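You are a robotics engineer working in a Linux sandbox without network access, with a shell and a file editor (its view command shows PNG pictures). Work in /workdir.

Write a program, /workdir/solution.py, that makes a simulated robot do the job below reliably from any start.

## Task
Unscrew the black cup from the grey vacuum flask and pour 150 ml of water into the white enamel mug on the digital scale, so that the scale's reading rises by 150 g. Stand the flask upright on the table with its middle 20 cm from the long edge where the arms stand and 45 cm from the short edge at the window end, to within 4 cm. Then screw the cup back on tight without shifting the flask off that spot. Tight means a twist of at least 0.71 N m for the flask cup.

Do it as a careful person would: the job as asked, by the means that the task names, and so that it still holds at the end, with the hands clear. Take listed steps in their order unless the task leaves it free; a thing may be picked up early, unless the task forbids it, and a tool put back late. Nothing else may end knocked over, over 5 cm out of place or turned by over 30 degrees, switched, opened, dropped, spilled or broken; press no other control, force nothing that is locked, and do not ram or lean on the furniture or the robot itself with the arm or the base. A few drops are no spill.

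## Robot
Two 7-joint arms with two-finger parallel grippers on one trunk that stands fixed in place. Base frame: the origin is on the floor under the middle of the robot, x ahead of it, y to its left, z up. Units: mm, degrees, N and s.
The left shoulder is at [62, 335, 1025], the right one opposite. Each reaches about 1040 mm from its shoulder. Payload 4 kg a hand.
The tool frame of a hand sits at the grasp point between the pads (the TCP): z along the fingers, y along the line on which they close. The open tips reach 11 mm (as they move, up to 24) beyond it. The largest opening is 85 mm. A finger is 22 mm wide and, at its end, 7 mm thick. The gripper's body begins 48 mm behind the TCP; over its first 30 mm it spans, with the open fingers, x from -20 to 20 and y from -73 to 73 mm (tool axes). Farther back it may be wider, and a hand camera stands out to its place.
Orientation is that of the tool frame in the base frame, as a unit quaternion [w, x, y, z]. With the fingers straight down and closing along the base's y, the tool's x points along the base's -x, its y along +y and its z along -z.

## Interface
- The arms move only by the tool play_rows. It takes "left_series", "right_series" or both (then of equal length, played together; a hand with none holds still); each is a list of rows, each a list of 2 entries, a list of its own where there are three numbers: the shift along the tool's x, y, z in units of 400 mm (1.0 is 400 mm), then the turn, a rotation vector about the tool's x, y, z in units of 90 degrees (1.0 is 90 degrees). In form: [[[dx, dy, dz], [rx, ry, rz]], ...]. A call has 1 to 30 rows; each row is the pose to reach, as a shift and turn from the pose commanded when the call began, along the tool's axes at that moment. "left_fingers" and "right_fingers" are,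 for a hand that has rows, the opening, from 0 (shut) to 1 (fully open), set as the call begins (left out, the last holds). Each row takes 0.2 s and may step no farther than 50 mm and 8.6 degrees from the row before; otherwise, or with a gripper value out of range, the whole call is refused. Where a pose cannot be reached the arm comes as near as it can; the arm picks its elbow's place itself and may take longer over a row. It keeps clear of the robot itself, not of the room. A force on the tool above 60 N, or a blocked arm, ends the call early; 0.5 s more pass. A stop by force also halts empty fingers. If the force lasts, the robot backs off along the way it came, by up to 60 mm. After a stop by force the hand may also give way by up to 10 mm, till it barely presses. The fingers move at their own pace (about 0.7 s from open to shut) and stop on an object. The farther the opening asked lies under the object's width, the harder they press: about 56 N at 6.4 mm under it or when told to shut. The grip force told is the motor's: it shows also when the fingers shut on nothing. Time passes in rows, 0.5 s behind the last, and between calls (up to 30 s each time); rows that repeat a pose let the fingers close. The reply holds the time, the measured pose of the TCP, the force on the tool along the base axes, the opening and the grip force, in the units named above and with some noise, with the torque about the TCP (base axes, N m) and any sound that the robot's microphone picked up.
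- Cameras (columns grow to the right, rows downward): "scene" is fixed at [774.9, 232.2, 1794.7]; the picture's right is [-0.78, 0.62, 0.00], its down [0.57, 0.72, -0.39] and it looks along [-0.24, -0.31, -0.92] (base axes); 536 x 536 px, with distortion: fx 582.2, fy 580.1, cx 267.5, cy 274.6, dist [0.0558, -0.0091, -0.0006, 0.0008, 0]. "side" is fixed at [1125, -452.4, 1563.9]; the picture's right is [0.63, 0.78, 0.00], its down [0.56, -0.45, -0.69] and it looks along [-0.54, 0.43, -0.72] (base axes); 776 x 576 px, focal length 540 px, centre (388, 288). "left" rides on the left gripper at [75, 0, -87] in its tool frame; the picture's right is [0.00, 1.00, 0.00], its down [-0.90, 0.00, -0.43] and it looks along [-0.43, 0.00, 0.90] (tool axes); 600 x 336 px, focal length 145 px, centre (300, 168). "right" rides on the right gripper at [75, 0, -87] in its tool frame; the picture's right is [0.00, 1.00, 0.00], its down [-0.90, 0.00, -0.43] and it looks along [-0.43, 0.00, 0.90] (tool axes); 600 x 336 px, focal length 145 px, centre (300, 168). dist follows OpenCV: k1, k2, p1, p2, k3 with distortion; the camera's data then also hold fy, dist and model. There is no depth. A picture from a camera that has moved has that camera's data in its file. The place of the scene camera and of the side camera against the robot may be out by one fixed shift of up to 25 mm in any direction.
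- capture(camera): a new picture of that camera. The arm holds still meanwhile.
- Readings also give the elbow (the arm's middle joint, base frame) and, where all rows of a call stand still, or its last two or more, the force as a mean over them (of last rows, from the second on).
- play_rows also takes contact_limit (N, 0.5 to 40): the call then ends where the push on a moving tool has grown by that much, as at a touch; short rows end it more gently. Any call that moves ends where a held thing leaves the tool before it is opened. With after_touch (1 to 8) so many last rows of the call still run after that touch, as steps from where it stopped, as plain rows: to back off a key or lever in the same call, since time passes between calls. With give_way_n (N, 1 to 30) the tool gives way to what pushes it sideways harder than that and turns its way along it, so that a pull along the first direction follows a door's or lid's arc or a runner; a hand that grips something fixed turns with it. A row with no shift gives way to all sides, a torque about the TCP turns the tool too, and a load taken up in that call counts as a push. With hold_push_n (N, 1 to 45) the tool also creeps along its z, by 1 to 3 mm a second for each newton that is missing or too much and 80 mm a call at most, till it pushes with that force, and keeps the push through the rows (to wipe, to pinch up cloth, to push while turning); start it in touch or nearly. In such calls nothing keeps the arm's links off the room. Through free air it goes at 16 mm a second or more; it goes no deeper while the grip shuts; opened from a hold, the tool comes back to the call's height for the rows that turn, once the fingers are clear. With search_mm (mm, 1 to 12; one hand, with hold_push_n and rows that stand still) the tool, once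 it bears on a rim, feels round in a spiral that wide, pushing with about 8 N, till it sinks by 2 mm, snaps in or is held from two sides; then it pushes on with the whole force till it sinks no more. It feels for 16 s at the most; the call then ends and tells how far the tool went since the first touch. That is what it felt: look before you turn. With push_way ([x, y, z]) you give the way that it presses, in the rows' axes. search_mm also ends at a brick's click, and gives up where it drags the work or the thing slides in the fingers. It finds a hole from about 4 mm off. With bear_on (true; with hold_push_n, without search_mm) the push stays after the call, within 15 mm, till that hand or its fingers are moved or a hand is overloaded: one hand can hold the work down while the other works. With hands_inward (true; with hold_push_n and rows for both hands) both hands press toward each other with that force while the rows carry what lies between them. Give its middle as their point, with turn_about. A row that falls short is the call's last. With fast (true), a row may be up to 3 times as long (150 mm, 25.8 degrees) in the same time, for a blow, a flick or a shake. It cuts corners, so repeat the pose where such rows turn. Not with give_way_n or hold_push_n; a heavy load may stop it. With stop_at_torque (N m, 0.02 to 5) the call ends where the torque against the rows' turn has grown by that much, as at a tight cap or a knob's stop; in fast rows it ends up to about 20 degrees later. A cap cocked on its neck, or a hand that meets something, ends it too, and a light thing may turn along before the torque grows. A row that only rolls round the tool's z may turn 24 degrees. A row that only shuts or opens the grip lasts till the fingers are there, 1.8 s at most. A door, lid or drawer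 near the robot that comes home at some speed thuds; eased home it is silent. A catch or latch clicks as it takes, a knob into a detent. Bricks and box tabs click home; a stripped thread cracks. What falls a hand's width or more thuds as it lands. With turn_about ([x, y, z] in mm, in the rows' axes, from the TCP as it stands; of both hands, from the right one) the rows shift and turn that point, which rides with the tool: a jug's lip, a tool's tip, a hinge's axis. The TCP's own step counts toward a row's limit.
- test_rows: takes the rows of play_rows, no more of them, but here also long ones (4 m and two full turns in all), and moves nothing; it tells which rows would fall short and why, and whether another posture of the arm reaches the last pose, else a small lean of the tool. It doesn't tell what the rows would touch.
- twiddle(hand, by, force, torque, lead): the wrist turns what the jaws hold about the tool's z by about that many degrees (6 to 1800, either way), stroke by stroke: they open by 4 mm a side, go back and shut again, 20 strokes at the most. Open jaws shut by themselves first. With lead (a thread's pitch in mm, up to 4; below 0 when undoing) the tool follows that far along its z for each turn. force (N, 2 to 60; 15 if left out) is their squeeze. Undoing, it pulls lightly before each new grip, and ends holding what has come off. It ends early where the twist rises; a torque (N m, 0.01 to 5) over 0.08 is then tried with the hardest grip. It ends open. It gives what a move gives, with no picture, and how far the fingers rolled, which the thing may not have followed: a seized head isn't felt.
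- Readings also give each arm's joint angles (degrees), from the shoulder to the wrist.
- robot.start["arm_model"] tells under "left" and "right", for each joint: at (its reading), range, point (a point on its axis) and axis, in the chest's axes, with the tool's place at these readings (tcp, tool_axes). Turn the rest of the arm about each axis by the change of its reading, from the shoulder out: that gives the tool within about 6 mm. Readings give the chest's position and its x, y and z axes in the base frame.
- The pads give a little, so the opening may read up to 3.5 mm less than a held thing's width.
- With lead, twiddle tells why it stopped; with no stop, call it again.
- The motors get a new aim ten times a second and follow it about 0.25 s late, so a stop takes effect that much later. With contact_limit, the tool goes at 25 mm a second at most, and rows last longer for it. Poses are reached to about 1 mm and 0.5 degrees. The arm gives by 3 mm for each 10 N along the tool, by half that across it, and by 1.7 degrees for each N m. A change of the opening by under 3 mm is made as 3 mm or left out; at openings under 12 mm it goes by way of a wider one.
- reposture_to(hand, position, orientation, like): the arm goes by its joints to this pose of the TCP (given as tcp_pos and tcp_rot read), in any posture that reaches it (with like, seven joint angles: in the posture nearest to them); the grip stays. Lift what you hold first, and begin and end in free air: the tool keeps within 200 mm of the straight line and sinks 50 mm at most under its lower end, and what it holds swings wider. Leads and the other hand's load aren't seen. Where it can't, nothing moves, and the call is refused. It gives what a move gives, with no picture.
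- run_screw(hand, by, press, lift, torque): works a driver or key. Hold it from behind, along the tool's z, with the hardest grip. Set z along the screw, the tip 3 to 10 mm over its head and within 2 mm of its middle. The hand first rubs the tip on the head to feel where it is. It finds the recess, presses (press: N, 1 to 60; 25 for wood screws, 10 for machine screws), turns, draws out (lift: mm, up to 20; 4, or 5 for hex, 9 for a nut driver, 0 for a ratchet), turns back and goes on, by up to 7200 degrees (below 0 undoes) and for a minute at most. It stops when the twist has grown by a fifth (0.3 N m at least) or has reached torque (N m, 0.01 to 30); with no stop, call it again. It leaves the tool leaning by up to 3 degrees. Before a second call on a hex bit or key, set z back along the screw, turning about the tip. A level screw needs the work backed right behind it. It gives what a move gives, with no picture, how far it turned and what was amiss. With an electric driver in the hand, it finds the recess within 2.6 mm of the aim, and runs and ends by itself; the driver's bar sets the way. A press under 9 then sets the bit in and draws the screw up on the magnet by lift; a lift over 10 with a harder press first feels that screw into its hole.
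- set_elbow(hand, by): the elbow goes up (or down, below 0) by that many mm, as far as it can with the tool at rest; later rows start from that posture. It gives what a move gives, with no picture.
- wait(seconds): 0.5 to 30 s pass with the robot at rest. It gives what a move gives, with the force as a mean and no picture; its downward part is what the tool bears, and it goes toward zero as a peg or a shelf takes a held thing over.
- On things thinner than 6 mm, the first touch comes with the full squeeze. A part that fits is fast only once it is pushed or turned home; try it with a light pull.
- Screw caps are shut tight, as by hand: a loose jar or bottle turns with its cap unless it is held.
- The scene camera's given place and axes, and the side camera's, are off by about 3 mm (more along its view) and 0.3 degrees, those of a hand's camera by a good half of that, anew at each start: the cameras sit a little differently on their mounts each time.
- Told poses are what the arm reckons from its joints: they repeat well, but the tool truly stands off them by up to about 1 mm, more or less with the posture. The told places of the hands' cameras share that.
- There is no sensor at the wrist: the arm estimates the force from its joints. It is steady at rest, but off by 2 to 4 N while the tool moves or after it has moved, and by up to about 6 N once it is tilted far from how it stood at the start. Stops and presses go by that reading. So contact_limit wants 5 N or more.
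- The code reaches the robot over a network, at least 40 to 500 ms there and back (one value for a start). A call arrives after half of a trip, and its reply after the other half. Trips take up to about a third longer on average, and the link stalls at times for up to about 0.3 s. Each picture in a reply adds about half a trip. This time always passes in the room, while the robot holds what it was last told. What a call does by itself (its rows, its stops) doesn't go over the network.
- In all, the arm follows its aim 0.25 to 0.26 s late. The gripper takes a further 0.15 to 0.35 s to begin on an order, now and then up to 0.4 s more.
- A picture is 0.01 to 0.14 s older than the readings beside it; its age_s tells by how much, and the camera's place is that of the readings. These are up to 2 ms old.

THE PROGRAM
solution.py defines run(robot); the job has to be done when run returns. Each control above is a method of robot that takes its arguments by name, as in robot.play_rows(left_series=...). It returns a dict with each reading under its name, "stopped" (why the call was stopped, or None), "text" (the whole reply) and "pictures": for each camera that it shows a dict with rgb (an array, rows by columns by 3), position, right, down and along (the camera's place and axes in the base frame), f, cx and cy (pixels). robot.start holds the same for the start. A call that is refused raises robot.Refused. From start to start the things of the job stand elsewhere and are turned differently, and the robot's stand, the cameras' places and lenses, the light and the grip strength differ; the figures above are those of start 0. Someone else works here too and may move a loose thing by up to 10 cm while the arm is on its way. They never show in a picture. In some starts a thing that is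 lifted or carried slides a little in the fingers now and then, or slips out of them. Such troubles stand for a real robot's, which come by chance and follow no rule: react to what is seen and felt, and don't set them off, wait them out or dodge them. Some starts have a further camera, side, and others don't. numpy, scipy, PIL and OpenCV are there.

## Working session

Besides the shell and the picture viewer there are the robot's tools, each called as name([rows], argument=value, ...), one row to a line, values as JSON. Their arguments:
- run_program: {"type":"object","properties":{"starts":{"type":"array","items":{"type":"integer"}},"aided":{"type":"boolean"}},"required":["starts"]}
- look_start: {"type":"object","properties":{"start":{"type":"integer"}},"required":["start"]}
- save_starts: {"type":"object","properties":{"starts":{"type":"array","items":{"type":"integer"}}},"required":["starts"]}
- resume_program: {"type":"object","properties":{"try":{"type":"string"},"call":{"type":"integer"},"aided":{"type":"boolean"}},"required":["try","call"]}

Start 0 reads:
time: 0.0
left_tcp_pos: [352.8, 131.5, 1160.9]
left_tcp_rot: [0.0, 0.0, 1.0, 0.001]
left_ft_force: [0.0, 0.0, 0.0]
left_ft_torque: [0.0, 0.0, 0.0]
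left_opening: 85.2
left_gripper_force: 0.0
left_joint angles: [22.9, 6.0, -12.7, 79.2, 1.4, 94.9, 144.5]
left_elbow: [102.0, 318.0, 1442.9]
right_tcp_pos: [406.1, -215.9, 1116.0]
right_tcp_rot: [0.001, 0.0, 1.0, 0.001]
right_ft_force: [0.0, 0.0, 0.0]
right_ft_torque: [0.0, 0.0, 0.0]
right_opening: 85.2
right_gripper_force: 0.1
right_joint angles: [-36.2, 20.2, -76.5, 84.8, 19.6, 90.1, 140.6]
right_elbow: [166.0, -421.1, 1421.8]
chest position: [-0.1, -0.2, 1024.9]
chest axes: [[1.0, -0.0002, 0.0], [0.0002, 1.0, 0.0], [0.0, 0.0, 1.0]]
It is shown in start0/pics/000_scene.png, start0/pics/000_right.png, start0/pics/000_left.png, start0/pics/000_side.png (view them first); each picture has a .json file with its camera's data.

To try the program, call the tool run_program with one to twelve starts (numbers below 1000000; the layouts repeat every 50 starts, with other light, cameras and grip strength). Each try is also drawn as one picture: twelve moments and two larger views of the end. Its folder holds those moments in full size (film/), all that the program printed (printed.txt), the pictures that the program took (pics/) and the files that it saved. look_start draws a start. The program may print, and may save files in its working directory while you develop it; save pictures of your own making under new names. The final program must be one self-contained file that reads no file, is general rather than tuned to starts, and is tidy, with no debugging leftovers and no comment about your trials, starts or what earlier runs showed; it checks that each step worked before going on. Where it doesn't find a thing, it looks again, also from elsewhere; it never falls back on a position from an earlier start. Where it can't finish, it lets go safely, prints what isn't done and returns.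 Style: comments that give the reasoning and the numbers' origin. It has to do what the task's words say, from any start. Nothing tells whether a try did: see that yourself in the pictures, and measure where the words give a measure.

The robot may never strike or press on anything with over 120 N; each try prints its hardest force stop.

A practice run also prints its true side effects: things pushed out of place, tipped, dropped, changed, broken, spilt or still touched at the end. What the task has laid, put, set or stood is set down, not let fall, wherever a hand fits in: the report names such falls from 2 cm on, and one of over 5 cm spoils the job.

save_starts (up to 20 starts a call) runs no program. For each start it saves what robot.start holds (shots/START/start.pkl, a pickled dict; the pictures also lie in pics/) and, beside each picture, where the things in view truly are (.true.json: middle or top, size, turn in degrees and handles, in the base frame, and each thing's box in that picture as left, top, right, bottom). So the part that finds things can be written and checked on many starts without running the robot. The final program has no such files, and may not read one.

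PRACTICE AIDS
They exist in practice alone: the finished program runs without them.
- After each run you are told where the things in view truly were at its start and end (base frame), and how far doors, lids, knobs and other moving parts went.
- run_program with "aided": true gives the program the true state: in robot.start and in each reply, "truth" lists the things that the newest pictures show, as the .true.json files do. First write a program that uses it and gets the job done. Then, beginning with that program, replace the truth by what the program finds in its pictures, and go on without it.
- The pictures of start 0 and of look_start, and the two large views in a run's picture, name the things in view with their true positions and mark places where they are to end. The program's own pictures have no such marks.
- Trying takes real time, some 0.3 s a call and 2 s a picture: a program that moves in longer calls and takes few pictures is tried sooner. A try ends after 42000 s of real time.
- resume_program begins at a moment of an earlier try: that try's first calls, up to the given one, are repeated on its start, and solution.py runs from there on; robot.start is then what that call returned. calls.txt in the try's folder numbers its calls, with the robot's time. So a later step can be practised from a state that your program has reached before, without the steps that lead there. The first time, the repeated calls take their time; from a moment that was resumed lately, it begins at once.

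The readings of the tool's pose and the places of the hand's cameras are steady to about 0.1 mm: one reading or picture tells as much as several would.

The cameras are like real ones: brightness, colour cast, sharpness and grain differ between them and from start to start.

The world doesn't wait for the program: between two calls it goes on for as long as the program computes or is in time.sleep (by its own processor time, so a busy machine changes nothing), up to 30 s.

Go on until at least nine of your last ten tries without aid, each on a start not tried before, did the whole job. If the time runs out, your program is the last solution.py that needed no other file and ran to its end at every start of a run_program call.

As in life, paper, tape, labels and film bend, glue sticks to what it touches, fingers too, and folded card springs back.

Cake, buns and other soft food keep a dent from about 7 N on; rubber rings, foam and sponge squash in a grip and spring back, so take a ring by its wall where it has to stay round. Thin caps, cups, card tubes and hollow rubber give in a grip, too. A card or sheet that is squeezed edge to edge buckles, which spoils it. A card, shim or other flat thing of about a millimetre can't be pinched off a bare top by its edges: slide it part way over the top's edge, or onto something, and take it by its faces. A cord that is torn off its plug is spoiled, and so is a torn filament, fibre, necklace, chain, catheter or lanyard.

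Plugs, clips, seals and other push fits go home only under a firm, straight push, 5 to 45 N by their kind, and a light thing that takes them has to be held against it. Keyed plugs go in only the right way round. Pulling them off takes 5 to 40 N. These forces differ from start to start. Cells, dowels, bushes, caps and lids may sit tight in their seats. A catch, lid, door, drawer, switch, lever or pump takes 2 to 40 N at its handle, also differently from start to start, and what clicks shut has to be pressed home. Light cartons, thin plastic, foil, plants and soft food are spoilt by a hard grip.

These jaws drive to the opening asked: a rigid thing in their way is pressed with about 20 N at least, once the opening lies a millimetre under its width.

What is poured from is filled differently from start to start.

```bash
cd /workdir; ls -laR . | head -50; cat start0/pics/*.json; nproc; free -g; python3 -c "import numpy, scipy, cv2, PIL; print(numpy.__version__, scipy.__version__, cv2.__version__, PIL.__version__)"; python3 --version; pip list 2>/dev/null
```

```text
.:
total 16
drwxr-xr-x  4 agent agent 4096 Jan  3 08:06 .
drwxr-xr-x 22 root  root  4096 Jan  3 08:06 ..
drwxr-xr-x  2 agent agent 4096 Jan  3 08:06 pics
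drwxr-xr-x  3 agent agent 4096 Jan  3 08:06 start0

./pics:
total 8
drwxr-xr-x 2 agent agent 4096 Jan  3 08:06 .
drwxr-xr-x 4 agent agent 4096 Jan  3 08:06 ..

./start0:
total 12
drwxr-xr-x 3 agent agent 4096 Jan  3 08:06 .
drwxr-xr-x 4 agent agent 4096 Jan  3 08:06 ..
drwxr-xr-x 2 agent agent 4096 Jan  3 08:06 pics

./start0/pics:
total 1700
drwxr-xr-x 2 agent agent   4096 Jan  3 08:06 .
drwxr-xr-x 3 agent agent   4096 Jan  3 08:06 ..
-rw-r--r-- 1 agent agent    192 Jan  1  1970 000_left.json
-rw-r--r-- 1 agent agent 288620 Jan  1  1970 000_left.png
-rw-r--r-- 1 agent agent    195 Jan  1  1970 000_right.json
-rw-r--r-- 1 agent agent 277338 Jan  1  1970 000_right.png
-rw-r--r-- 1 agent agent    274 Jan  1  1970 000_scene.json
-rw-r--r-- 1 agent agent 427327 Jan  1  1970 000_scene.png
-rw-r--r-- 1 agent agent    197 Jan  1  1970 000_side.json
-rw-r--r-- 1 agent agent 714301 Jan  1  1970 000_side.png
{"position": [278.3, 130.8, 1248.5], "right": [-0.0009, 1.0, -0.0012], "down": [0.9024, 0.0014, 0.431], "along": [0.431, -0.0007, -0.9024], "f": 145.0, "cx": 300.0, "cy": 168.0, "age_s": 0.04}{"position": [330.4, -214.6, 1203.6], "right": [0.0001, 1.0, -0.0009], "down": [0.9018, 0.0003, 0.4322], "along": [0.4322, -0.0009, -0.9018], "f": 145.0, "cx": 300.0, "cy": 168.0, "age_s": 0.033}{"position": [774.9, 232.2, 1794.7], "right": [-0.7833, 0.6216, 0.0], "down": [0.572, 0.7207, -0.3917], "along": [-0.2435, -0.3068, -0.9201], "f": 582.2, "cx": 267.5, "cy": 274.6, "fy": 580.1, "dist": [0.0558, -0.0091, -0.0006, 0.0008, 0], "model": "radial", "age_s": 0.046}{"position": [1125.0, -452.4, 1563.9], "right": [0.6261, 0.7797, 0.0], "down": [0.5631, -0.4522, -0.6917], "along": [-0.5394, 0.4331, -0.7222], "f": 540.0, "cx": 388.0, "cy": 288.0, "age_s": 0.031}2
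               total        used        free      shared  buff/cache   available
Mem:               3           0           3           0           0           3
Swap:              0           0           0
2.3.5 1.16.1 4.12.0 12.3.0
Python 3.13.15
```

View /workdir/start0/pics/000_scene.png

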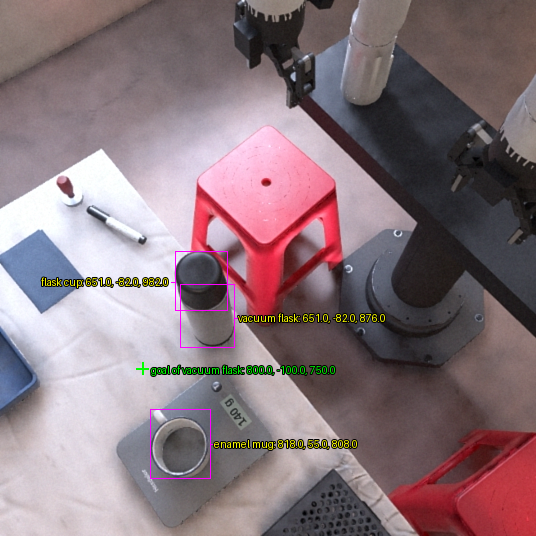

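View /workdir/start0/pics/000_side.png

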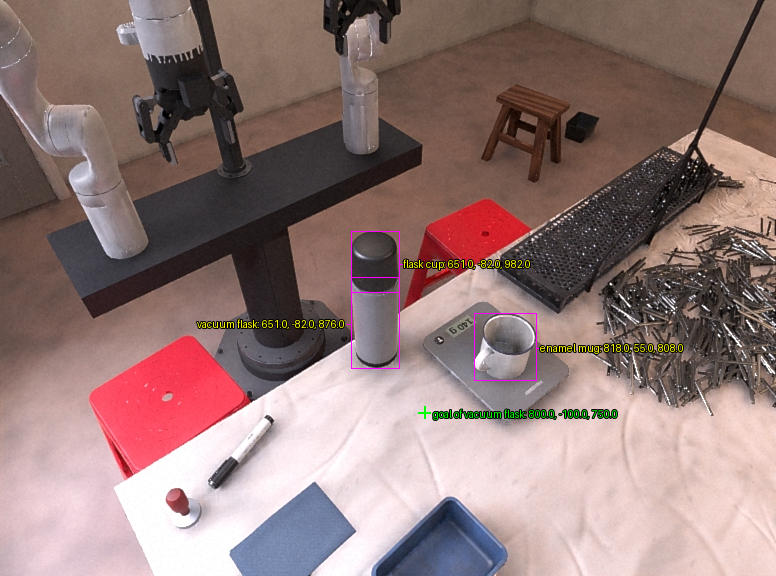

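View /workdir/start0/pics/000_left.png

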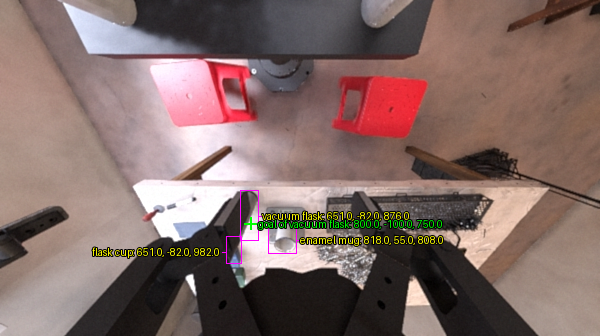

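View /workdir/start0/pics/000_right.png

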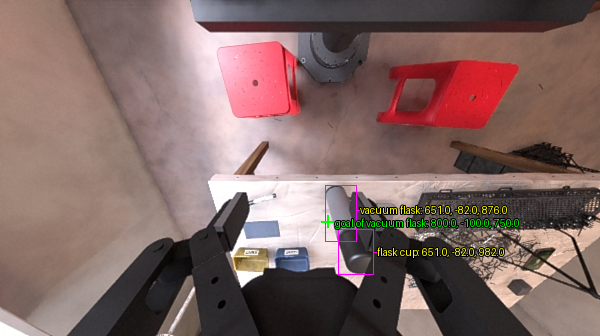

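save_starts(starts=[0,1,2,3,4,5,6,7,8,9,10,11,12,13,14,15,16,17,18,19])

```text
shots/0: start.pkl, pics/000_scene.true.json, pics/000_right.true.json, pics/000_left.true.json, pics/000_side.true.json
shots/1: start.pkl, pics/000_scene.true.json, pics/000_right.true.json, pics/000_left.true.json, pics/000_side.true.json
shots/2: start.pkl, pics/000_scene.true.json, pics/000_right.true.json, pics/000_left.true.json, pics/000_side.true.json
shots/3: start.pkl, pics/000_scene.true.json, pics/000_right.true.json, pics/000_left.true.json, pics/000_side.true.json
shots/4: start.pkl, pics/000_scene.true.json, pics/000_right.true.json, pics/000_left.true.json, pics/000_side.true.json
shots/5: start.pkl, pics/000_scene.true.json, pics/000_right.true.json, pics/000_left.true.json, pics/000_side.true.json
shots/6: start.pkl, pics/000_scene.true.json, pics/000_right.true.json, pics/000_left.true.json, pics/000_side.true.json
shots/7: start.pkl, pics/000_scene.true.json, pics/000_right.true.json, pics/000_left.true.json, pics/000_side.true.json
shots/8: start.pkl, pics/000_scene.true.json, pics/000_right.true.json, pics/000_left.true.json, pics/000_side.true.json
shots/9: start.pkl, pics/000_scene.true.json, pics/000_right.true.json, pics/000_left.true.json, pics/000_side.true.json
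shots/10: start.pkl, pics/000_scene.true.json, pics/000_right.true.json, pics/000_left.true.json, pics/000_side.true.json
shots/11: start.pkl, pics/000_scene.true.json, pics/000_right.true.json, pics/000_left.true.json, pics/000_side.true.json
shots/12: start.pkl, pics/000_scene.true.json, pics/000_right.true.json, pics/000_left.true.json, pics/000_side.true.json
shots/13: start.pkl, pics/000_scene.true.json, pics/000_right.true.json, pics/000_left.true.json, pics/000_side.true.json
shots/14: start.pkl, pics/000_scene.true.json, pics/000_right.true.json, pics/000_left.true.json, pics/000_side.true.json
shots/15: start.pkl, pics/000_scene.true.json, pics/000_right.true.json, pics/000_left.true.json, pics/000_side.true.json
shots/16: start.pkl, pics/000_scene.true.json, pics/000_right.true.json, pics/000_left.true.json, pics/000_side.true.json
shots/17: start.pkl, pics/000_scene.true.json, pics/000_right.true.json, pics/000_left.true.json, pics/000_side.true.json
shots/18: start.pkl, pics/000_scene.true.json, pics/000_right.true.json, pics/000_left.true.json, pics/000_side.true.json
shots/19: start.pkl, pics/000_scene.true.json, pics/000_right.true.json, pics/000_left.true.json, pics/000_side.true.json
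```

```bash
cd /workdir; ls shots/0 shots/0/pics; cat shots/0/pics/000_scene.true.json; echo; cat shots/0/pics/000_side.true.json; python3 -c "
import pickle, pprint
d=pickle.load(open('shots/0/start.pkl','rb'))
for k,v in d.items():
    if k=='pictures':
        for c,p in v.items(): print(c,{a:(b.shape if a=='rgb' else b) for a,b in p.items()})
    else: print(k); pprint.pprint(v,width=200)
"
```

```text
shots/0:
pics
start.pkl

shots/0/pics:
000_left.json
000_left.png
000_left.true.json
000_right.json
000_right.png
000_right.true.json
000_scene.json
000_scene.png
000_scene.true.json
000_side.json
000_side.png
000_side.true.json
{"time_s": 0.0, "things": [{"name": "vacuum flask", "centre": [651.0, -82.0, 876.0], "size": [76.0, 76.0, 253.0], "yaw": 178.0, "tilt": 0, "foot_top_z": [750.0, 1003.0], "box": [180, 284, 234, 347]}, {"name": "enamel mug", "centre": [818.0, 55.0, 808.0], "size": [118.0, 86.0, 80.0], "yaw": -90.0, "tilt": 0, "foot_top_z": [768.0, 848.0], "handles": [[818.0, -2.0, 819.0]], "box": [150, 409, 210, 478]}, {"name": "work table front", "top": [760.0, -50.0, 750.0], "size": [440.0, 260.0], "yaw": -90.0}, {"name": "flask cup", "centre": [651.0, -82.0, 982.0], "size": [74.0, 72.0, 66.0], "yaw": 178.0, "tilt": 0, "foot_top_z": [949.0, 1015.0], "box": [175, 251, 227, 310]}]}
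{"time_s": 0.0, "things": [{"name": "vacuum flask", "centre": [651.0, -82.0, 876.0], "size": [76.0, 76.0, 253.0], "yaw": 178.0, "tilt": 0, "foot_top_z": [750.0, 1003.0], "box": [351, 277, 399, 368]}, {"name": "enamel mug", "centre": [818.0, 55.0, 808.0], "size": [118.0, 86.0, 80.0], "yaw": -90.0, "tilt": 0, "foot_top_z": [768.0, 848.0], "handles": [[818.0, -2.0, 819.0]], "box": [474, 313, 536, 380]}, {"name": "work table front", "top": [760.0, -50.0, 750.0], "size": [440.0, 260.0], "yaw": -90.0}, {"name": "flask cup", "centre": [651.0, -82.0, 982.0], "size": [74.0, 72.0, 66.0], "yaw": 178.0, "tilt": 0, "foot_top_z": [949.0, 1015.0], "box": [351, 231, 399, 292]}]}stopped
None
text
('time: 0.0\n'
 'left_tcp_pos: [352.8, 131.5, 1160.9]\n'
 'left_tcp_rot: [0.0, 0.0, 1.0, 0.001]\n'
 'left_ft_force: [0.0, 0.0, 0.0]\n'
 'left_ft_torque: [0.0, 0.0, 0.0]\n'
 'left_opening: 85.2\n'
 'left_gripper_force: 0.0\n'
 'left_joint angles: [22.9, 6.0, -12.7, 79.2, 1.4, 94.9, 144.5]\n'
 'left_elbow: [102.0, 318.0, 1442.9]\n'
 'right_tcp_pos: [406.1, -215.9, 1116.0]\n'
 'right_tcp_rot: [0.001, 0.0, 1.0, 0.001]\n'
 'right_ft_force: [0.0, 0.0, 0.0]\n'
 'right_ft_torque: [0.0, 0.0, 0.0]\n'
 'right_opening: 85.2\n'
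 'right_gripper_force: 0.1\n'
 'right_joint angles: [-36.2, 20.2, -76.5, 84.8, 19.6, 90.1, 140.6]\n'
 'right_elbow: [166.0, -421.1, 1421.8]\n'
 'chest position: [-0.1, -0.2, 1024.9]\n'
 'chest axes: [[1.0, -0.0002, 0.0], [0.0002, 1.0, 0.0], [0.0, 0.0, 1.0]]')
time
0.0
left_tcp_pos
[352.8, 131.5, 1160.9]
left_tcp_rot
[0.0, 0.0, 1.0, 0.001]
left_ft_force
[0.0, 0.0, 0.0]
left_ft_torque
[0.0, 0.0, 0.0]
left_opening
85.2
left_gripper_force
0.0
left_joint angles
[22.9, 6.0, -12.7, 79.2, 1.4, 94.9, 144.5]
left_elbow
[102.0, 318.0, 1442.9]
right_tcp_pos
[406.1, -215.9, 1116.0]
right_tcp_rot
[0.001, 0.0, 1.0, 0.001]
right_ft_force
[0.0, 0.0, 0.0]
right_ft_torque
[0.0, 0.0, 0.0]
right_opening
85.2
right_gripper_force
0.1
right_joint angles
[-36.2, 20.2, -76.5, 84.8, 19.6, 90.1, 140.6]
right_elbow
[166.0, -421.1, 1421.8]
chest position
[-0.1, -0.2, 1024.9]
chest axes
[[1.0, -0.0002, 0.0], [0.0002, 1.0, 0.0], [0.0, 0.0, 1.0]]
scene {'position': array([ 774.9,  232.2, 1794.7]), 'right': array([-0.7833,  0.6216,  0.    ]), 'down': array([ 0.572 ,  0.7207, -0.3917]), 'along': array([-0.2435, -0.3068, -0.9201]), 'f': 582.2, 'cx': 267.5, 'cy': 274.6, 'fy': 580.1, 'dist': array([ 0.0558, -0.0091, -0.0006,  0.0008,  0.    ]), 'model': 'radial', 'age_s': 0.046, 'rgb': (536, 536, 3)}
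right {'position': array([ 330.4, -214.6, 1203.6]), 'right': array([ 1.e-04,  1.e+00, -9.e-04]), 'down': array([9.018e-01, 3.000e-04, 4.322e-01]), 'along': array([ 4.322e-01, -9.000e-04, -9.018e-01]), 'f': 145.0, 'cx': 300.0, 'cy': 168.0, 'age_s': 0.033, 'rgb': (336, 600, 3)}
left {'position': array([ 278.3,  130.8, 1248.5]), 'right': array([-9.0e-04,  1.0e+00, -1.2e-03]), 'down': array([0.9024, 0.0014, 0.431 ]), 'along': array([ 4.310e-01, -7.000e-04, -9.024e-01]), 'f': 145.0, 'cx': 300.0, 'cy': 168.0, 'age_s': 0.04, 'rgb': (336, 600, 3)}
side {'position': array([1125. , -452.4, 1563.9]), 'right': array([0.6261, 0.7797, 0.    ]), 'down': array([ 0.5631, -0.4522, -0.6917]), 'along': array([-0.5394,  0.4331, -0.7222]), 'f': 540.0, 'cx': 388.0, 'cy': 288.0, 'age_s': 0.031, 'rgb': (576, 776, 3)}
arm_model
{'left': {'at': [22.9, 6.03, -12.73, 79.2, 1.39, 94.92, 144.51],
          'axis': [[0.0, 0.0, -1.0], [0.3892, 0.9212, 0.0], [0.0967, -0.0409, 0.9945], [0.5814, 0.8133, -0.0231], [0.8117, -0.5778, 0.0857], [0.5799, 0.8147, 0.001], [0.0006, 0.0009, -1.0]],
          'point': [[60.0, 330.0, -128.4], [62.1, 335.0, 0.0], [84.9, 332.2, 209.2], [101.6, 318.4, 418.6], [267.0, 192.8, 436.6], [352.9, 131.5, 445.7], [352.9, 131.5, 278.2]],
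          'range': [[-175.0, 175.0], [-126.0, 126.0], [-175.0, 175.0], [2.0, 145.0], [-175.0, 175.0], [-117.0, 117.0], [-175.0, 175.0]],
          'slides': [False, False, False, False, False, False, False],
          'tcp': [353.0, 131.6, 136.2],
          'tool_axes': [[-1.0, -0.0009, -0.0006], [-0.0009, 1.0, 0.0009], [0.0006, 0.0009, -1.0]]},
 'right': {'at': [-36.19, 20.19, -76.5, 84.81, 19.62, 90.15, 140.63],
           'axis': [[0.0, 0.0, 1.0], [0.5904, 0.8071, 0.0], [-0.2786, 0.2038, -0.9385], [-0.5987, 0.7273, 0.3356], [-0.7731, -0.6342, -0.0047], [-0.6342, 0.7731, -0.0002], [-0.0018, -0.0012, 1.0]],
           'point': [[60.0, -330.0, -128.4], [56.8, -334.3, 0.0], [111.7, -382.4, 197.4], [166.5, -420.6, 397.0], [323.8, -283.8, 400.2], [405.6, -216.5, 400.6], [405.8, -216.1, 233.2]],
           'range': [[-175.0, 175.0], [-126.0, 126.0], [-175.0, 175.0], [2.0, 145.0], [-175.0, 175.0], [-117.0, 117.0], [-175.0, 175.0]],
           'slides': [False, False, False, False, False, False, False],
           'tcp': [406.0, -215.9, 91.1],
           'tool_axes': [[-1.0, 0.0002, -0.0018], [0.0002, 1.0, 0.0012], [0.0018, 0.0012, -1.0]]}}
```

```bash
cd /workdir; mkdir -p dev; cat > dev/ov.py <<'E'
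import pickle, json, numpy as np, cv2, sys, glob, os
ids=[int(a) for a in sys.argv[1:]]
ims=[]
for s in ids:
    d=pickle.load(open(f'shots/{s}/start.pkl','rb'))
    T={}
    for f in glob.glob(f'shots/{s}/pics/*.true.json'):
        for t in json.load(open(f))['things']: T[t['name']]=t
    print(s, list(d['pictures']), 'chest',d['chest position'], d['chest axes'][0], 'scene',d['pictures']['scene']['position'], d['pictures']['scene']['f'], d['pictures']['scene']['rgb'].shape, 'L',d['left_tcp_pos'],'R',d['right_tcp_pos'])
    for n,t in T.items(): print('    ',n,{k:v for k,v in t.items() if k not in('name','box')})
    im=d['pictures']['scene']['rgb'][:,:,::-1].copy()
    cv2.putText(im,str(s),(5,25),0,0.9,(0,255,0),2)
    ims.append(cv2.resize(im,(400,400),interpolation=cv2.INTER_AREA))
while len(ims)%5: ims.append(ims[0]*0)
cv2.imwrite('dev/ov.png',np.vstack([np.hstack(ims[i:i+5]) for i in range(0,len(ims),5)]))
E
python3 dev/ov.py $(seq 0 19)
```

```text
0 ['scene', 'right', 'left', 'side'] chest [-0.1, -0.2, 1024.9] [1.0, -0.0002, 0.0] scene [ 774.9  232.2 1794.7] 582.2 (536, 536, 3) L [352.8, 131.5, 1160.9] R [406.1, -215.9, 1116.0]
     vacuum flask {'centre': [651.0, -82.0, 876.0], 'size': [76.0, 76.0, 253.0], 'yaw': 178.0, 'tilt': 0, 'foot_top_z': [750.0, 1003.0]}
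     enamel mug {'centre': [818.0, 55.0, 808.0], 'size': [118.0, 86.0, 80.0], 'yaw': -90.0, 'tilt': 0, 'foot_top_z': [768.0, 848.0], 'handles': [[818.0, -2.0, 819.0]]}
     work table front {'top': [760.0, -50.0, 750.0], 'size': [440.0, 260.0], 'yaw': -90.0}
     flask cup {'centre': [651.0, -82.0, 982.0], 'size': [74.0, 72.0, 66.0], 'yaw': 178.0, 'tilt': 0, 'foot_top_z': [949.0, 1015.0]}
1 ['scene', 'right', 'left', 'side'] chest [-0.0, 0.1, 1024.9] [1.0, 0.0, 0.0] scene [ 718.7 -409.6 1847.2] 462.6 (536, 536, 3) L [442.4, 126.1, 1115.7] R [312.6, -209.8, 1219.3]
     vacuum flask {'centre': [732.0, -201.0, 876.0], 'size': [76.0, 76.0, 253.0], 'yaw': -115.0, 'tilt': 0, 'foot_top_z': [750.0, 1003.0]}
     enamel mug {'centre': [918.0, 5.0, 808.0], 'size': [118.0, 86.0, 80.0], 'yaw': -90.0, 'tilt': 0, 'foot_top_z': [768.0, 848.0], 'handles': [[918.0, -52.0, 819.0]]}
     work table front {'top': [860.0, -100.0, 750.0], 'size': [440.0, 260.0], 'yaw': -90.0}
2 ['scene', 'right', 'left', 'side'] chest [-0.0, -0.0, 1024.9] [1.0, -0.0002, 0.0] scene [ 789.2  -99.5 1857.7] 544.4 (536, 536, 3) L [539.5, 59.4, 1115.1] R [356.6, -290.5, 1165.7]
     vacuum flask {'centre': [814.0, -278.0, 876.0], 'size': [76.0, 76.0, 253.0], 'yaw': 41.0, 'tilt': 0, 'foot_top_z': [750.0, 1003.0]}
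     enamel mug {'centre': [868.0, 5.0, 808.0], 'size': [118.0, 86.0, 80.0], 'yaw': -90.0, 'tilt': 0, 'foot_top_z': [768.0, 848.0], 'handles': [[868.0, -52.0, 819.0]]}
     work table front {'top': [810.0, -100.0, 750.0], 'size': [440.0, 260.0], 'yaw': -90.0}
     digital scale tare button {'centre': [764.0, -35.0, 769.0], 'handles': [[764.0, -35.0, 771.0]], 'moves': 'slides', 'axis': [0.0, 0.0, -1.0], 'now': -0.0, 'shut_open': [0.0, 2.0]}
3 ['scene', 'right', 'left', 'side'] chest [0.1, 0.1, 1024.7] [1.0, -0.0002, 0.0] scene [ 963.2   -2.8 1808.7] 580.0 (536, 536, 3) L [433.0, 154.6, 1115.5] R [375.7, -265.5, 1168.8]
     vacuum flask {'centre': [713.0, -160.0, 876.0], 'size': [76.0, 76.0, 253.0], 'yaw': 133.0, 'tilt': 0, 'foot_top_z': [750.0, 1003.0]}
     enamel mug {'centre': [868.0, 55.0, 808.0], 'size': [118.0, 86.0, 80.0], 'yaw': -90.0, 'tilt': 0, 'foot_top_z': [768.0, 848.0], 'handles': [[868.0, -2.0, 819.0]]}
     work table front {'top': [810.0, -50.0, 750.0], 'size': [440.0, 260.0], 'yaw': -90.0}
     flask cup {'centre': [713.0, -160.0, 982.0], 'size': [74.0, 72.0, 66.0], 'yaw': 133.0, 'tilt': 0, 'foot_top_z': [949.0, 1015.0]}
4 ['scene', 'right', 'left', 'side'] chest [-0.0, -0.0, 1024.7] [1.0, -0.0002, 0.0] scene [9.1830e+02 1.2000e+00 1.8519e+03] 550.4 (536, 536, 3) L [438.0, 139.9, 1116.0] R [370.0, -272.7, 1168.5]
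     vacuum flask {'centre': [788.0, -190.0, 876.0], 'size': [76.0, 76.0, 253.0], 'yaw': 10.0, 'tilt': 0, 'foot_top_z': [750.0, 1003.0]}
     enamel mug {'centre': [918.0, 5.0, 808.0], 'size': [118.0, 86.0, 80.0], 'yaw': -90.0, 'tilt': 0, 'foot_top_z': [768.0, 848.0], 'handles': [[918.0, -52.0, 819.0]]}
     work table front {'top': [860.0, -100.0, 750.0], 'size': [440.0, 260.0], 'yaw': -90.0}
5 ['scene', 'right', 'left', 'side'] chest [-0.0, -0.1, 1024.6] [1.0, 0.0, 0.0] scene [ 871.3   89.1 1831.8] 627.8 (536, 536, 3) L [354.8, 125.4, 1196.0] R [399.8, -228.8, 1116.0]
     vacuum flask {'centre': [844.0, -112.0, 876.0], 'size': [76.0, 76.0, 253.0], 'yaw': -52.0, 'tilt': 0, 'foot_top_z': [750.0, 1003.0]}
     enamel mug {'centre': [868.0, 55.0, 808.0], 'size': [118.0, 86.0, 80.0], 'yaw': -90.0, 'tilt': 0, 'foot_top_z': [768.0, 848.0], 'handles': [[868.0, -2.0, 819.0]]}
     work table front {'top': [810.0, -50.0, 750.0], 'size': [440.0, 260.0], 'yaw': -90.0}
6 ['scene', 'right', 'left', 'side'] chest [0.0, -0.1, 1024.5] [1.0, -0.0002, 0.0] scene [ 629.5   68.9 1885.9] 501.0 (536, 536, 3) L [541.8, 43.6, 1136.8] R [307.5, -216.4, 1222.0]
     vacuum flask {'centre': [739.0, -291.0, 876.0], 'size': [76.0, 76.0, 253.0], 'yaw': 95.0, 'tilt': 0, 'foot_top_z': [750.0, 1003.0]}
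     enamel mug {'centre': [918.0, 5.0, 808.0], 'size': [118.0, 86.0, 80.0], 'yaw': -90.0, 'tilt': 0, 'foot_top_z': [768.0, 848.0], 'handles': [[918.0, -52.0, 819.0]]}
     work table front {'top': [860.0, -100.0, 750.0], 'size': [440.0, 260.0], 'yaw': -90.0}
     flask cup {'centre': [739.0, -291.0, 982.0], 'size': [74.0, 72.0, 66.0], 'yaw': 95.0, 'tilt': 0, 'foot_top_z': [949.0, 1015.0]}
7 ['scene', 'right', 'left', 'side'] chest [0.2, 0.1, 1024.8] [1.0, -0.0002, 0.0] scene [ 605.5 -184.3 1855. ] 482.1 (536, 536, 3) L [357.4, 117.9, 1176.3] R [412.5, -202.7, 1162.4]
     vacuum flask {'centre': [909.0, -118.0, 876.0], 'size': [76.0, 76.0, 253.0], 'yaw': 14.0, 'tilt': 0, 'foot_top_z': [750.0, 1003.0]}
     enamel mug {'centre': [868.0, 55.0, 808.0], 'size': [118.0, 86.0, 80.0], 'yaw': -90.0, 'tilt': 0, 'foot_top_z': [768.0, 848.0], 'handles': [[868.0, -2.0, 819.0]]}
     work table front {'top': [810.0, -50.0, 750.0], 'size': [440.0, 260.0], 'yaw': -90.0}
8 ['scene', 'right', 'left', 'side'] chest [-0.0, 0.3, 1024.8] [1.0, 0.0, 0.0] scene [ 834.1   83.7 1811.5] 536.4 (536, 536, 3) L [361.7, 102.3, 1179.3] R [394.3, -236.5, 1142.9]
     vacuum flask {'centre': [869.0, -177.0, 876.0], 'size': [76.0, 76.0, 253.0], 'yaw': -128.0, 'tilt': 0, 'foot_top_z': [750.0, 1003.0]}
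     enamel mug {'centre': [818.0, 55.0, 808.0], 'size': [118.0, 86.0, 80.0], 'yaw': -90.0, 'tilt': 0, 'foot_top_z': [768.0, 848.0], 'handles': [[818.0, -2.0, 819.0]]}
     work table front {'top': [760.0, -50.0, 750.0], 'size': [440.0, 260.0], 'yaw': -90.0}
9 ['scene', 'right', 'left', 'side'] chest [-0.1, 0.1, 1024.9] [1.0, -0.0002, 0.0] scene [ 879.3 -204.2 1832.2] 505.8 (536, 536, 3) L [367.9, 79.0, 1161.0] R [367.2, -276.4, 1170.8]
     vacuum flask {'centre': [889.0, -236.0, 876.0], 'size': [76.0, 76.0, 253.0], 'yaw': 91.0, 'tilt': 0, 'foot_top_z': [750.0, 1003.0]}
     enamel mug {'centre': [868.0, 5.0, 808.0], 'size': [118.0, 86.0, 80.0], 'yaw': -90.0, 'tilt': 0, 'foot_top_z': [768.0, 848.0], 'handles': [[868.0, -52.0, 819.0]]}
     work table front {'top': [810.0, -100.0, 750.0], 'size': [440.0, 260.0], 'yaw': -90.0}
10 ['scene', 'right', 'left', 'side'] chest [-0.2, 0.1, 1024.8] [1.0, 0.0, 0.0] scene [ 946.1  -67.9 1832.4] 588.0 (536, 536, 3) L [436.1, 145.5, 1115.7] R [424.7, -176.3, 1115.9]
     vacuum flask {'centre': [804.0, -82.0, 876.0], 'size': [76.0, 76.0, 253.0], 'yaw': -131.0, 'tilt': 0, 'foot_top_z': [750.0, 1003.0]}
     enamel mug {'centre': [918.0, 55.0, 808.0], 'size': [118.0, 86.0, 80.0], 'yaw': -90.0, 'tilt': 0, 'foot_top_z': [768.0, 848.0], 'handles': [[918.0, -2.0, 819.0]]}
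     work table front {'top': [860.0, -50.0, 750.0], 'size': [440.0, 260.0], 'yaw': -90.0}
     flask cup {'centre': [804.0, -82.0, 982.0], 'size': [74.0, 72.0, 66.0], 'yaw': -131.0, 'tilt': 0, 'foot_top_z': [949.0, 1015.0]}
11 ['scene', 'right', 'left', 'side'] chest [0.1, 0.1, 1024.8] [1.0, -0.0002, 0.0] scene [ 813.4 -127.5 1880. ] 543.0 (536, 536, 3) L [428.3, 166.3, 1115.6] R [314.5, -207.1, 1220.1]
     vacuum flask {'centre': [801.0, -163.0, 876.0], 'size': [76.0, 76.0, 253.0], 'yaw': 55.0, 'tilt': 0, 'foot_top_z': [750.0, 1003.0]}
     enamel mug {'centre': [918.0, 105.0, 808.0], 'size': [118.0, 86.0, 80.0], 'yaw': -90.0, 'tilt': 0, 'foot_top_z': [768.0, 848.0], 'handles': [[918.0, 48.0, 819.0]]}
     work table front {'top': [860.0, 0.0, 750.0], 'size': [440.0, 260.0], 'yaw': -90.0}
12 ['scene', 'right', 'left', 'side'] chest [0.2, -0.0, 1024.9] [1.0, -0.0002, 0.0] scene [ 967.8   36.6 1826.8] 598.8 (536, 536, 3) L [362.7, 98.3, 1140.6] R [408.9, -211.2, 1116.2]
     vacuum flask {'centre': [980.0, -124.0, 876.0], 'size': [76.0, 76.0, 253.0], 'yaw': 6.0, 'tilt': 0, 'foot_top_z': [750.0, 1003.0]}
     enamel mug {'centre': [918.0, 55.0, 808.0], 'size': [118.0, 86.0, 80.0], 'yaw': -90.0, 'tilt': 0, 'foot_top_z': [768.0, 848.0], 'handles': [[918.0, -2.0, 819.0]]}
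     work table front {'top': [860.0, -50.0, 750.0], 'size': [440.0, 260.0], 'yaw': -90.0}
13 ['scene', 'right', 'left', 'side'] chest [-0.2, -0.1, 1024.8] [1.0, -0.0002, 0.0] scene [ 729.1 -304.8 1841.1] 620.9 (536, 536, 3) L [456.4, 58.0, 1162.4] R [365.3, -279.3, 1206.3]
     vacuum flask {'centre': [695.0, -265.0, 876.0], 'size': [76.0, 76.0, 253.0], 'yaw': 159.0, 'tilt': 0, 'foot_top_z': [750.0, 1003.0]}
     enamel mug {'centre': [868.0, 5.0, 808.0], 'size': [118.0, 86.0, 80.0], 'yaw': -90.0, 'tilt': 0, 'foot_top_z': [768.0, 848.0], 'handles': [[868.0, -52.0, 819.0]]}
     work table front {'top': [810.0, -100.0, 750.0], 'size': [440.0, 260.0], 'yaw': -90.0}
     flask cup {'centre': [695.0, -265.0, 982.0], 'size': [74.0, 72.0, 66.0], 'yaw': 159.0, 'tilt': 0, 'foot_top_z': [949.0, 1015.0]}
14 ['scene', 'right', 'left', 'side'] chest [0.1, 0.1, 1024.8] [1.0, -0.0002, 0.0] scene [ 783.3   90.9 1836.9] 562.3 (536, 536, 3) L [353.3, 131.0, 1188.6] R [322.4, -194.8, 1206.9]
     vacuum flask {'centre': [641.0, -88.0, 876.0], 'size': [76.0, 76.0, 253.0], 'yaw': 60.0, 'tilt': 0, 'foot_top_z': [750.0, 1003.0]}
     enamel mug {'centre': [818.0, 55.0, 808.0], 'size': [118.0, 86.0, 80.0], 'yaw': -90.0, 'tilt': 0, 'foot_top_z': [768.0, 848.0], 'handles': [[818.0, -2.0, 819.0]]}
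     work table front {'top': [760.0, -50.0, 750.0], 'size': [440.0, 260.0], 'yaw': -90.0}
     flask cup {'centre': [641.0, -88.0, 982.0], 'size': [74.0, 72.0, 66.0], 'yaw': 60.0, 'tilt': 0, 'foot_top_z': [949.0, 1015.0]}
15 ['scene', 'right', 'left', 'side'] chest [0.0, -0.1, 1024.8] [1.0, -0.0002, 0.0] scene [ 725.2  -40.5 1883.5] 723.3 (536, 536, 3) L [429.8, 163.6, 1116.1] R [340.2, -158.4, 1166.3]
     vacuum flask {'centre': [745.0, -129.0, 876.0], 'size': [76.0, 76.0, 253.0], 'yaw': 86.0, 'tilt': 0, 'foot_top_z': [750.0, 1003.0]}
     enamel mug {'centre': [868.0, 5.0, 808.0], 'size': [118.0, 86.0, 80.0], 'yaw': -90.0, 'tilt': 0, 'foot_top_z': [768.0, 848.0], 'handles': [[868.0, -52.0, 819.0]]}
     work table front {'top': [810.0, -100.0, 750.0], 'size': [440.0, 260.0], 'yaw': -90.0}
     flask cup {'centre': [745.0, -129.0, 982.0], 'size': [74.0, 72.0, 66.0], 'yaw': 86.0, 'tilt': 0, 'foot_top_z': [949.0, 1015.0]}
16 ['scene', 'right', 'left', 'side'] chest [-0.0, 0.1, 1024.9] [1.0, -0.0002, 0.0] scene [ 887.7  137.  1792.6] 631.6 (536, 536, 3) L [354.2, 126.1, 1181.3] R [420.2, -187.0, 1143.0]
     vacuum flask {'centre': [672.0, -79.0, 876.0], 'size': [76.0, 76.0, 253.0], 'yaw': -66.0, 'tilt': 0, 'foot_top_z': [750.0, 1003.0]}
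     enamel mug {'centre': [818.0, 55.0, 808.0], 'size': [118.0, 86.0, 80.0], 'yaw': -90.0, 'tilt': 0, 'foot_top_z': [768.0, 848.0], 'handles': [[818.0, -2.0, 819.0]]}
     work table front {'top': [760.0, -50.0, 750.0], 'size': [440.0, 260.0], 'yaw': -90.0}
     flask cup {'centre': [672.0, -79.0, 982.0], 'size': [74.0, 72.0, 66.0], 'yaw': -66.0, 'tilt': 0, 'foot_top_z': [949.0, 1015.0]}
17 ['scene', 'right', 'left', 'side'] chest [0.0, 0.2, 1024.8] [1.0, -0.0002, 0.0] scene [ 975.3  152.  1822.9] 564.3 (536, 536, 3) L [354.7, 125.0, 1161.7] R [351.4, -134.6, 1152.6]
     vacuum flask {'centre': [790.0, -77.0, 876.0], 'size': [76.0, 76.0, 253.0], 'yaw': -144.0, 'tilt': 0, 'foot_top_z': [750.0, 1003.0]}
     enamel mug {'centre': [918.0, 105.0, 808.0], 'size': [118.0, 86.0, 80.0], 'yaw': -90.0, 'tilt': 0, 'foot_top_z': [768.0, 848.0], 'handles': [[918.0, 48.0, 819.0]]}
     work table front {'top': [860.0, 0.0, 750.0], 'size': [440.0, 260.0], 'yaw': -90.0}
18 ['scene', 'right', 'left', 'side'] chest [-0.1, -0.1, 1024.7] [1.0, -0.0002, 0.0] scene [ 871.7 -259.8 1818.6] 539.1 (536, 536, 3) L [445.9, 112.5, 1115.4] R [399.7, -227.3, 1115.8]
     vacuum flask {'centre': [892.0, -261.0, 876.0], 'size': [76.0, 76.0, 253.0], 'yaw': 177.0, 'tilt': 0, 'foot_top_z': [750.0, 1003.0]}
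     enamel mug {'centre': [868.0, 5.0, 808.0], 'size': [118.0, 86.0, 80.0], 'yaw': -90.0, 'tilt': 0, 'foot_top_z': [768.0, 848.0], 'handles': [[868.0, -52.0, 819.0]]}
     work table front {'top': [810.0, -100.0, 750.0], 'size': [440.0, 260.0], 'yaw': -90.0}
19 ['scene', 'right', 'left', 'side'] chest [-0.1, 0.1, 1025.1] [1.0, 0.0, 0.0] scene [ 879.7  164.5 1828.7] 652.2 (536, 536, 3) L [440.1, 133.3, 1115.8] R [393.3, -238.9, 1115.4]
     vacuum flask {'centre': [848.0, -166.0, 876.0], 'size': [76.0, 76.0, 253.0], 'yaw': 27.0, 'tilt': 0, 'foot_top_z': [750.0, 1003.0]}
     enamel mug {'centre': [918.0, 55.0, 808.0], 'size': [118.0, 86.0, 80.0], 'yaw': -90.0, 'tilt': 0, 'foot_top_z': [768.0, 848.0], 'handles': [[918.0, -2.0, 819.0]]}
     work table front {'top': [860.0, -50.0, 750.0], 'size': [440.0, 260.0], 'yaw': -90.0}
```

View /workdir/dev/ov.png

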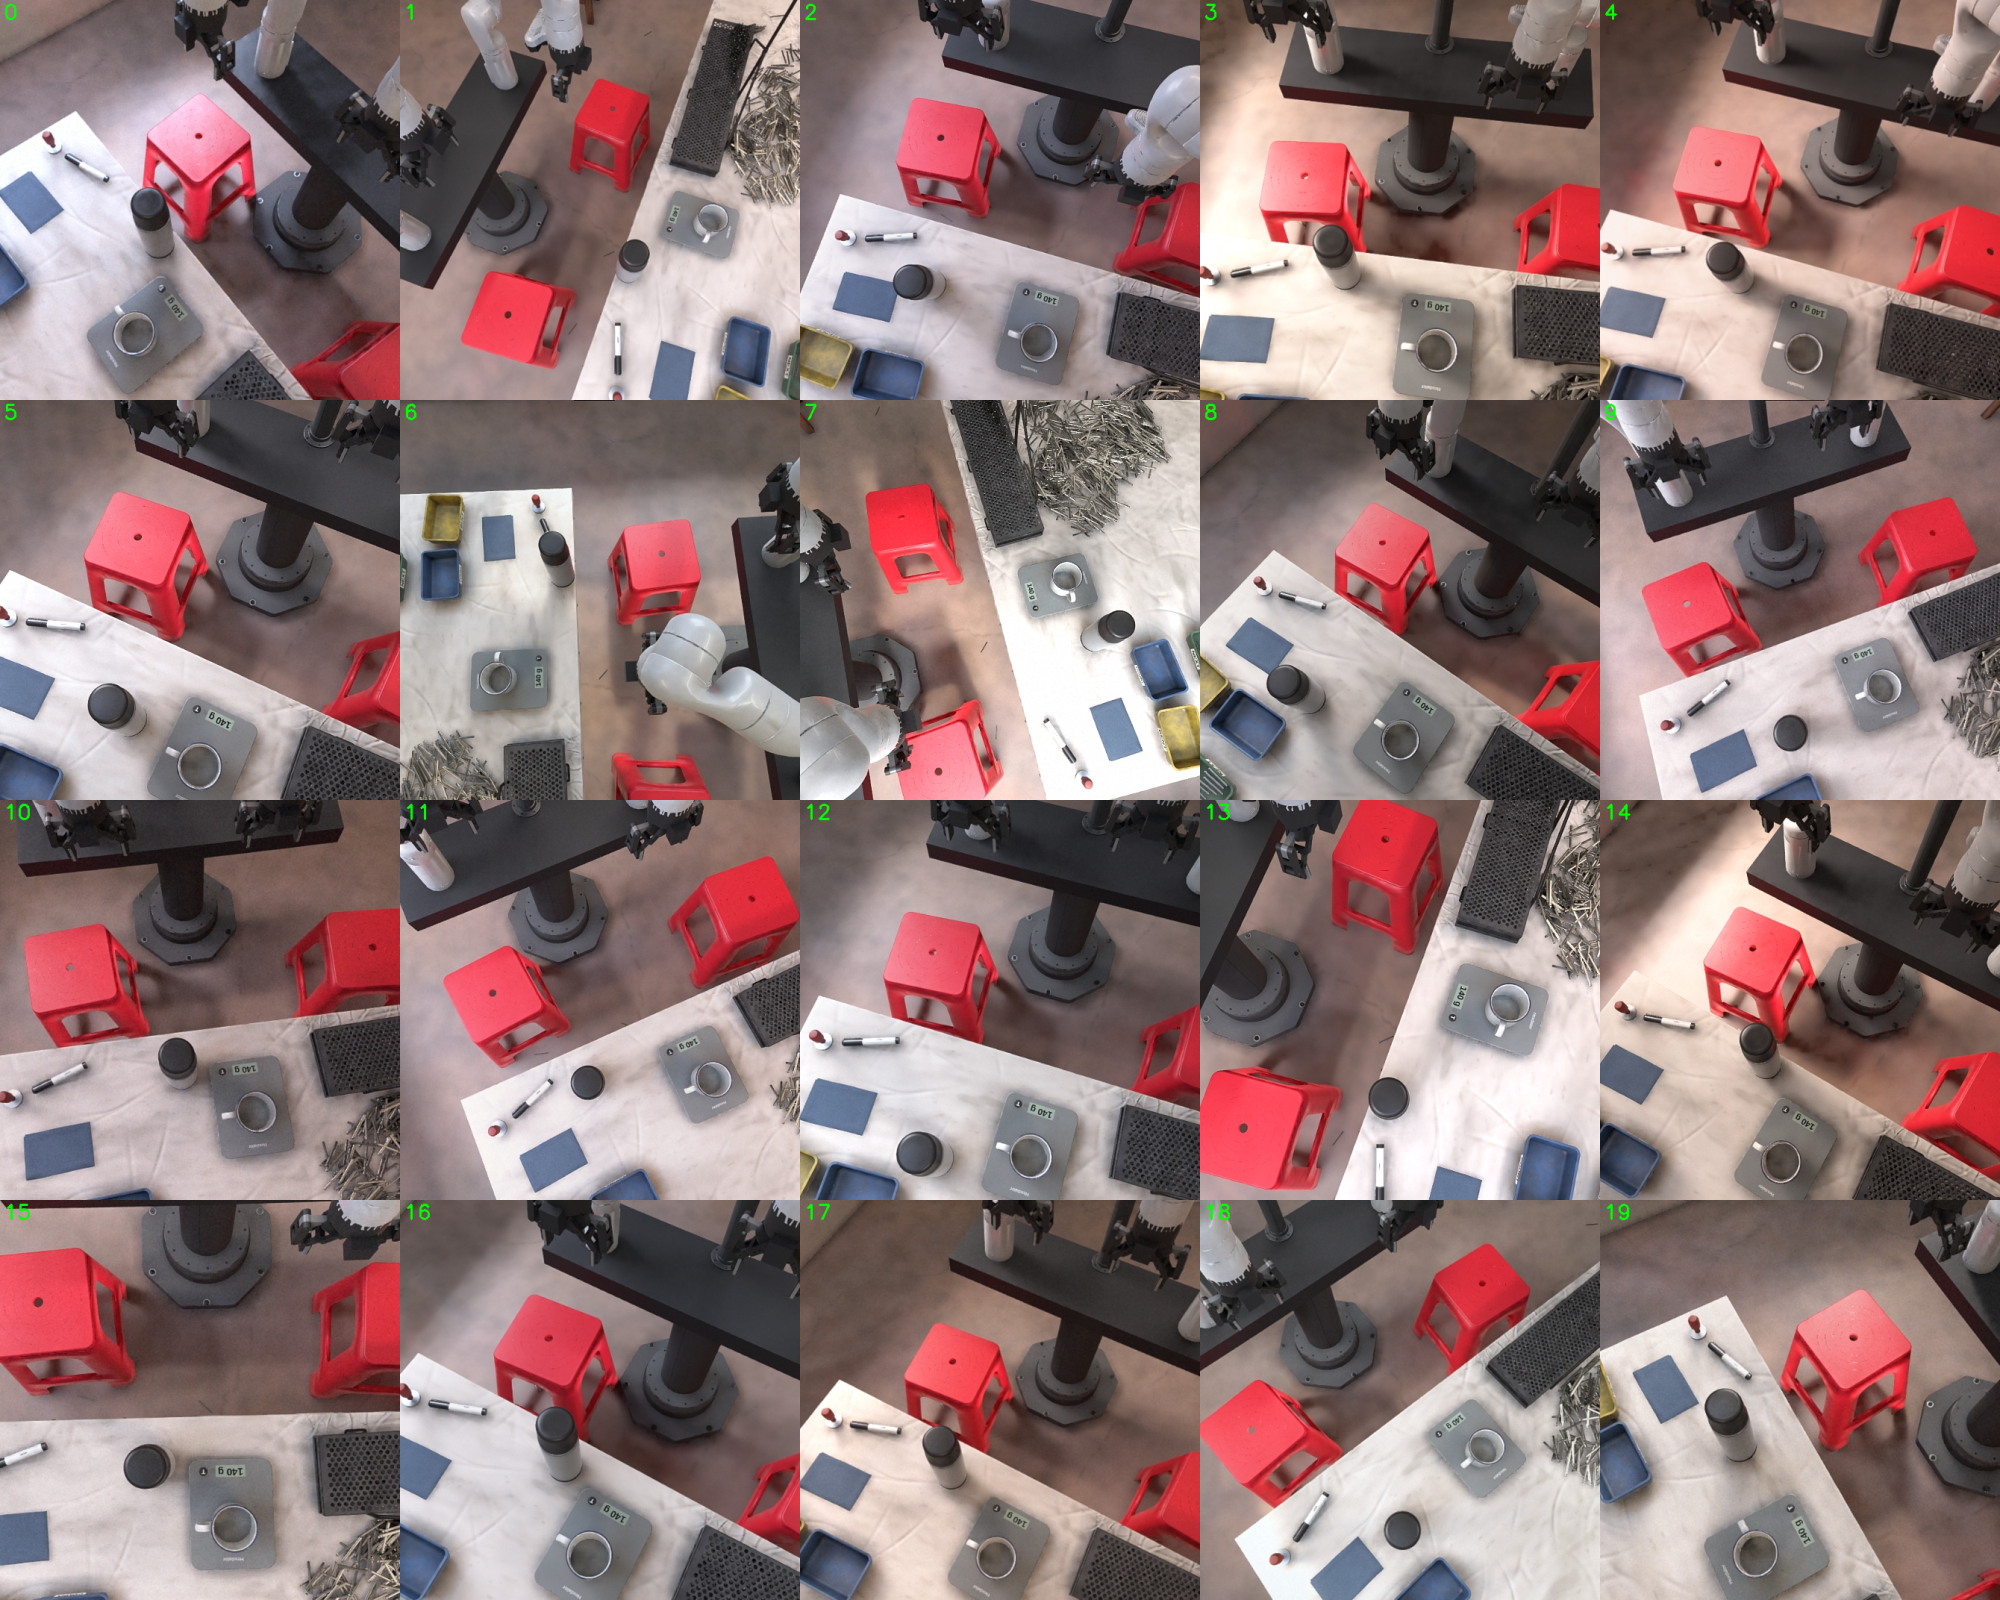

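save_starts(starts=[20,21,22,23,24,25,26,27,28,29,30,31,32,33,34,35,36,37,38,39])

```text
shots/20: start.pkl, pics/000_scene.true.json, pics/000_right.true.json, pics/000_left.true.json, pics/000_side.true.json
shots/21: start.pkl, pics/000_scene.true.json, pics/000_right.true.json, pics/000_left.true.json, pics/000_side.true.json
shots/22: start.pkl, pics/000_scene.true.json, pics/000_right.true.json, pics/000_left.true.json, pics/000_side.true.json
shots/23: start.pkl, pics/000_scene.true.json, pics/000_right.true.json, pics/000_left.true.json, pics/000_side.true.json
shots/24: start.pkl, pics/000_scene.true.json, pics/000_right.true.json, pics/000_left.true.json, pics/000_side.true.json
shots/25: start.pkl, pics/000_scene.true.json, pics/000_right.true.json, pics/000_left.true.json, pics/000_side.true.json
shots/26: start.pkl, pics/000_scene.true.json, pics/000_right.true.json, pics/000_left.true.json, pics/000_side.true.json
shots/27: start.pkl, pics/000_scene.true.json, pics/000_right.true.json, pics/000_left.true.json, pics/000_side.true.json
shots/28: start.pkl, pics/000_scene.true.json, pics/000_right.true.json, pics/000_left.true.json, pics/000_side.true.json
shots/29: start.pkl, pics/000_scene.true.json, pics/000_right.true.json, pics/000_left.true.json, pics/000_side.true.json
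shots/30: start.pkl, pics/000_scene.true.json, pics/000_right.true.json, pics/000_left.true.json, pics/000_side.true.json
shots/31: start.pkl, pics/000_scene.true.json, pics/000_right.true.json, pics/000_left.true.json, pics/000_side.true.json
shots/32: start.pkl, pics/000_scene.true.json, pics/000_right.true.json, pics/000_left.true.json, pics/000_side.true.json
shots/33: start.pkl, pics/000_scene.true.json, pics/000_right.true.json, pics/000_left.true.json, pics/000_side.true.json
shots/34: start.pkl, pics/000_scene.true.json, pics/000_right.true.json, pics/000_left.true.json, pics/000_side.true.json
shots/35: start.pkl, pics/000_scene.true.json, pics/000_right.true.json, pics/000_left.true.json, pics/000_side.true.json
shots/36: start.pkl, pics/000_scene.true.json, pics/000_right.true.json, pics/000_left.true.json, pics/000_side.true.json
shots/37: start.pkl, pics/000_scene.true.json, pics/000_right.true.json, pics/000_left.true.json, pics/000_side.true.json
shots/38: start.pkl, pics/000_scene.true.json, pics/000_right.true.json, pics/000_left.true.json, pics/000_side.true.json
shots/39: start.pkl, pics/000_scene.true.json, pics/000_right.true.json, pics/000_left.true.json, pics/000_side.true.json
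```

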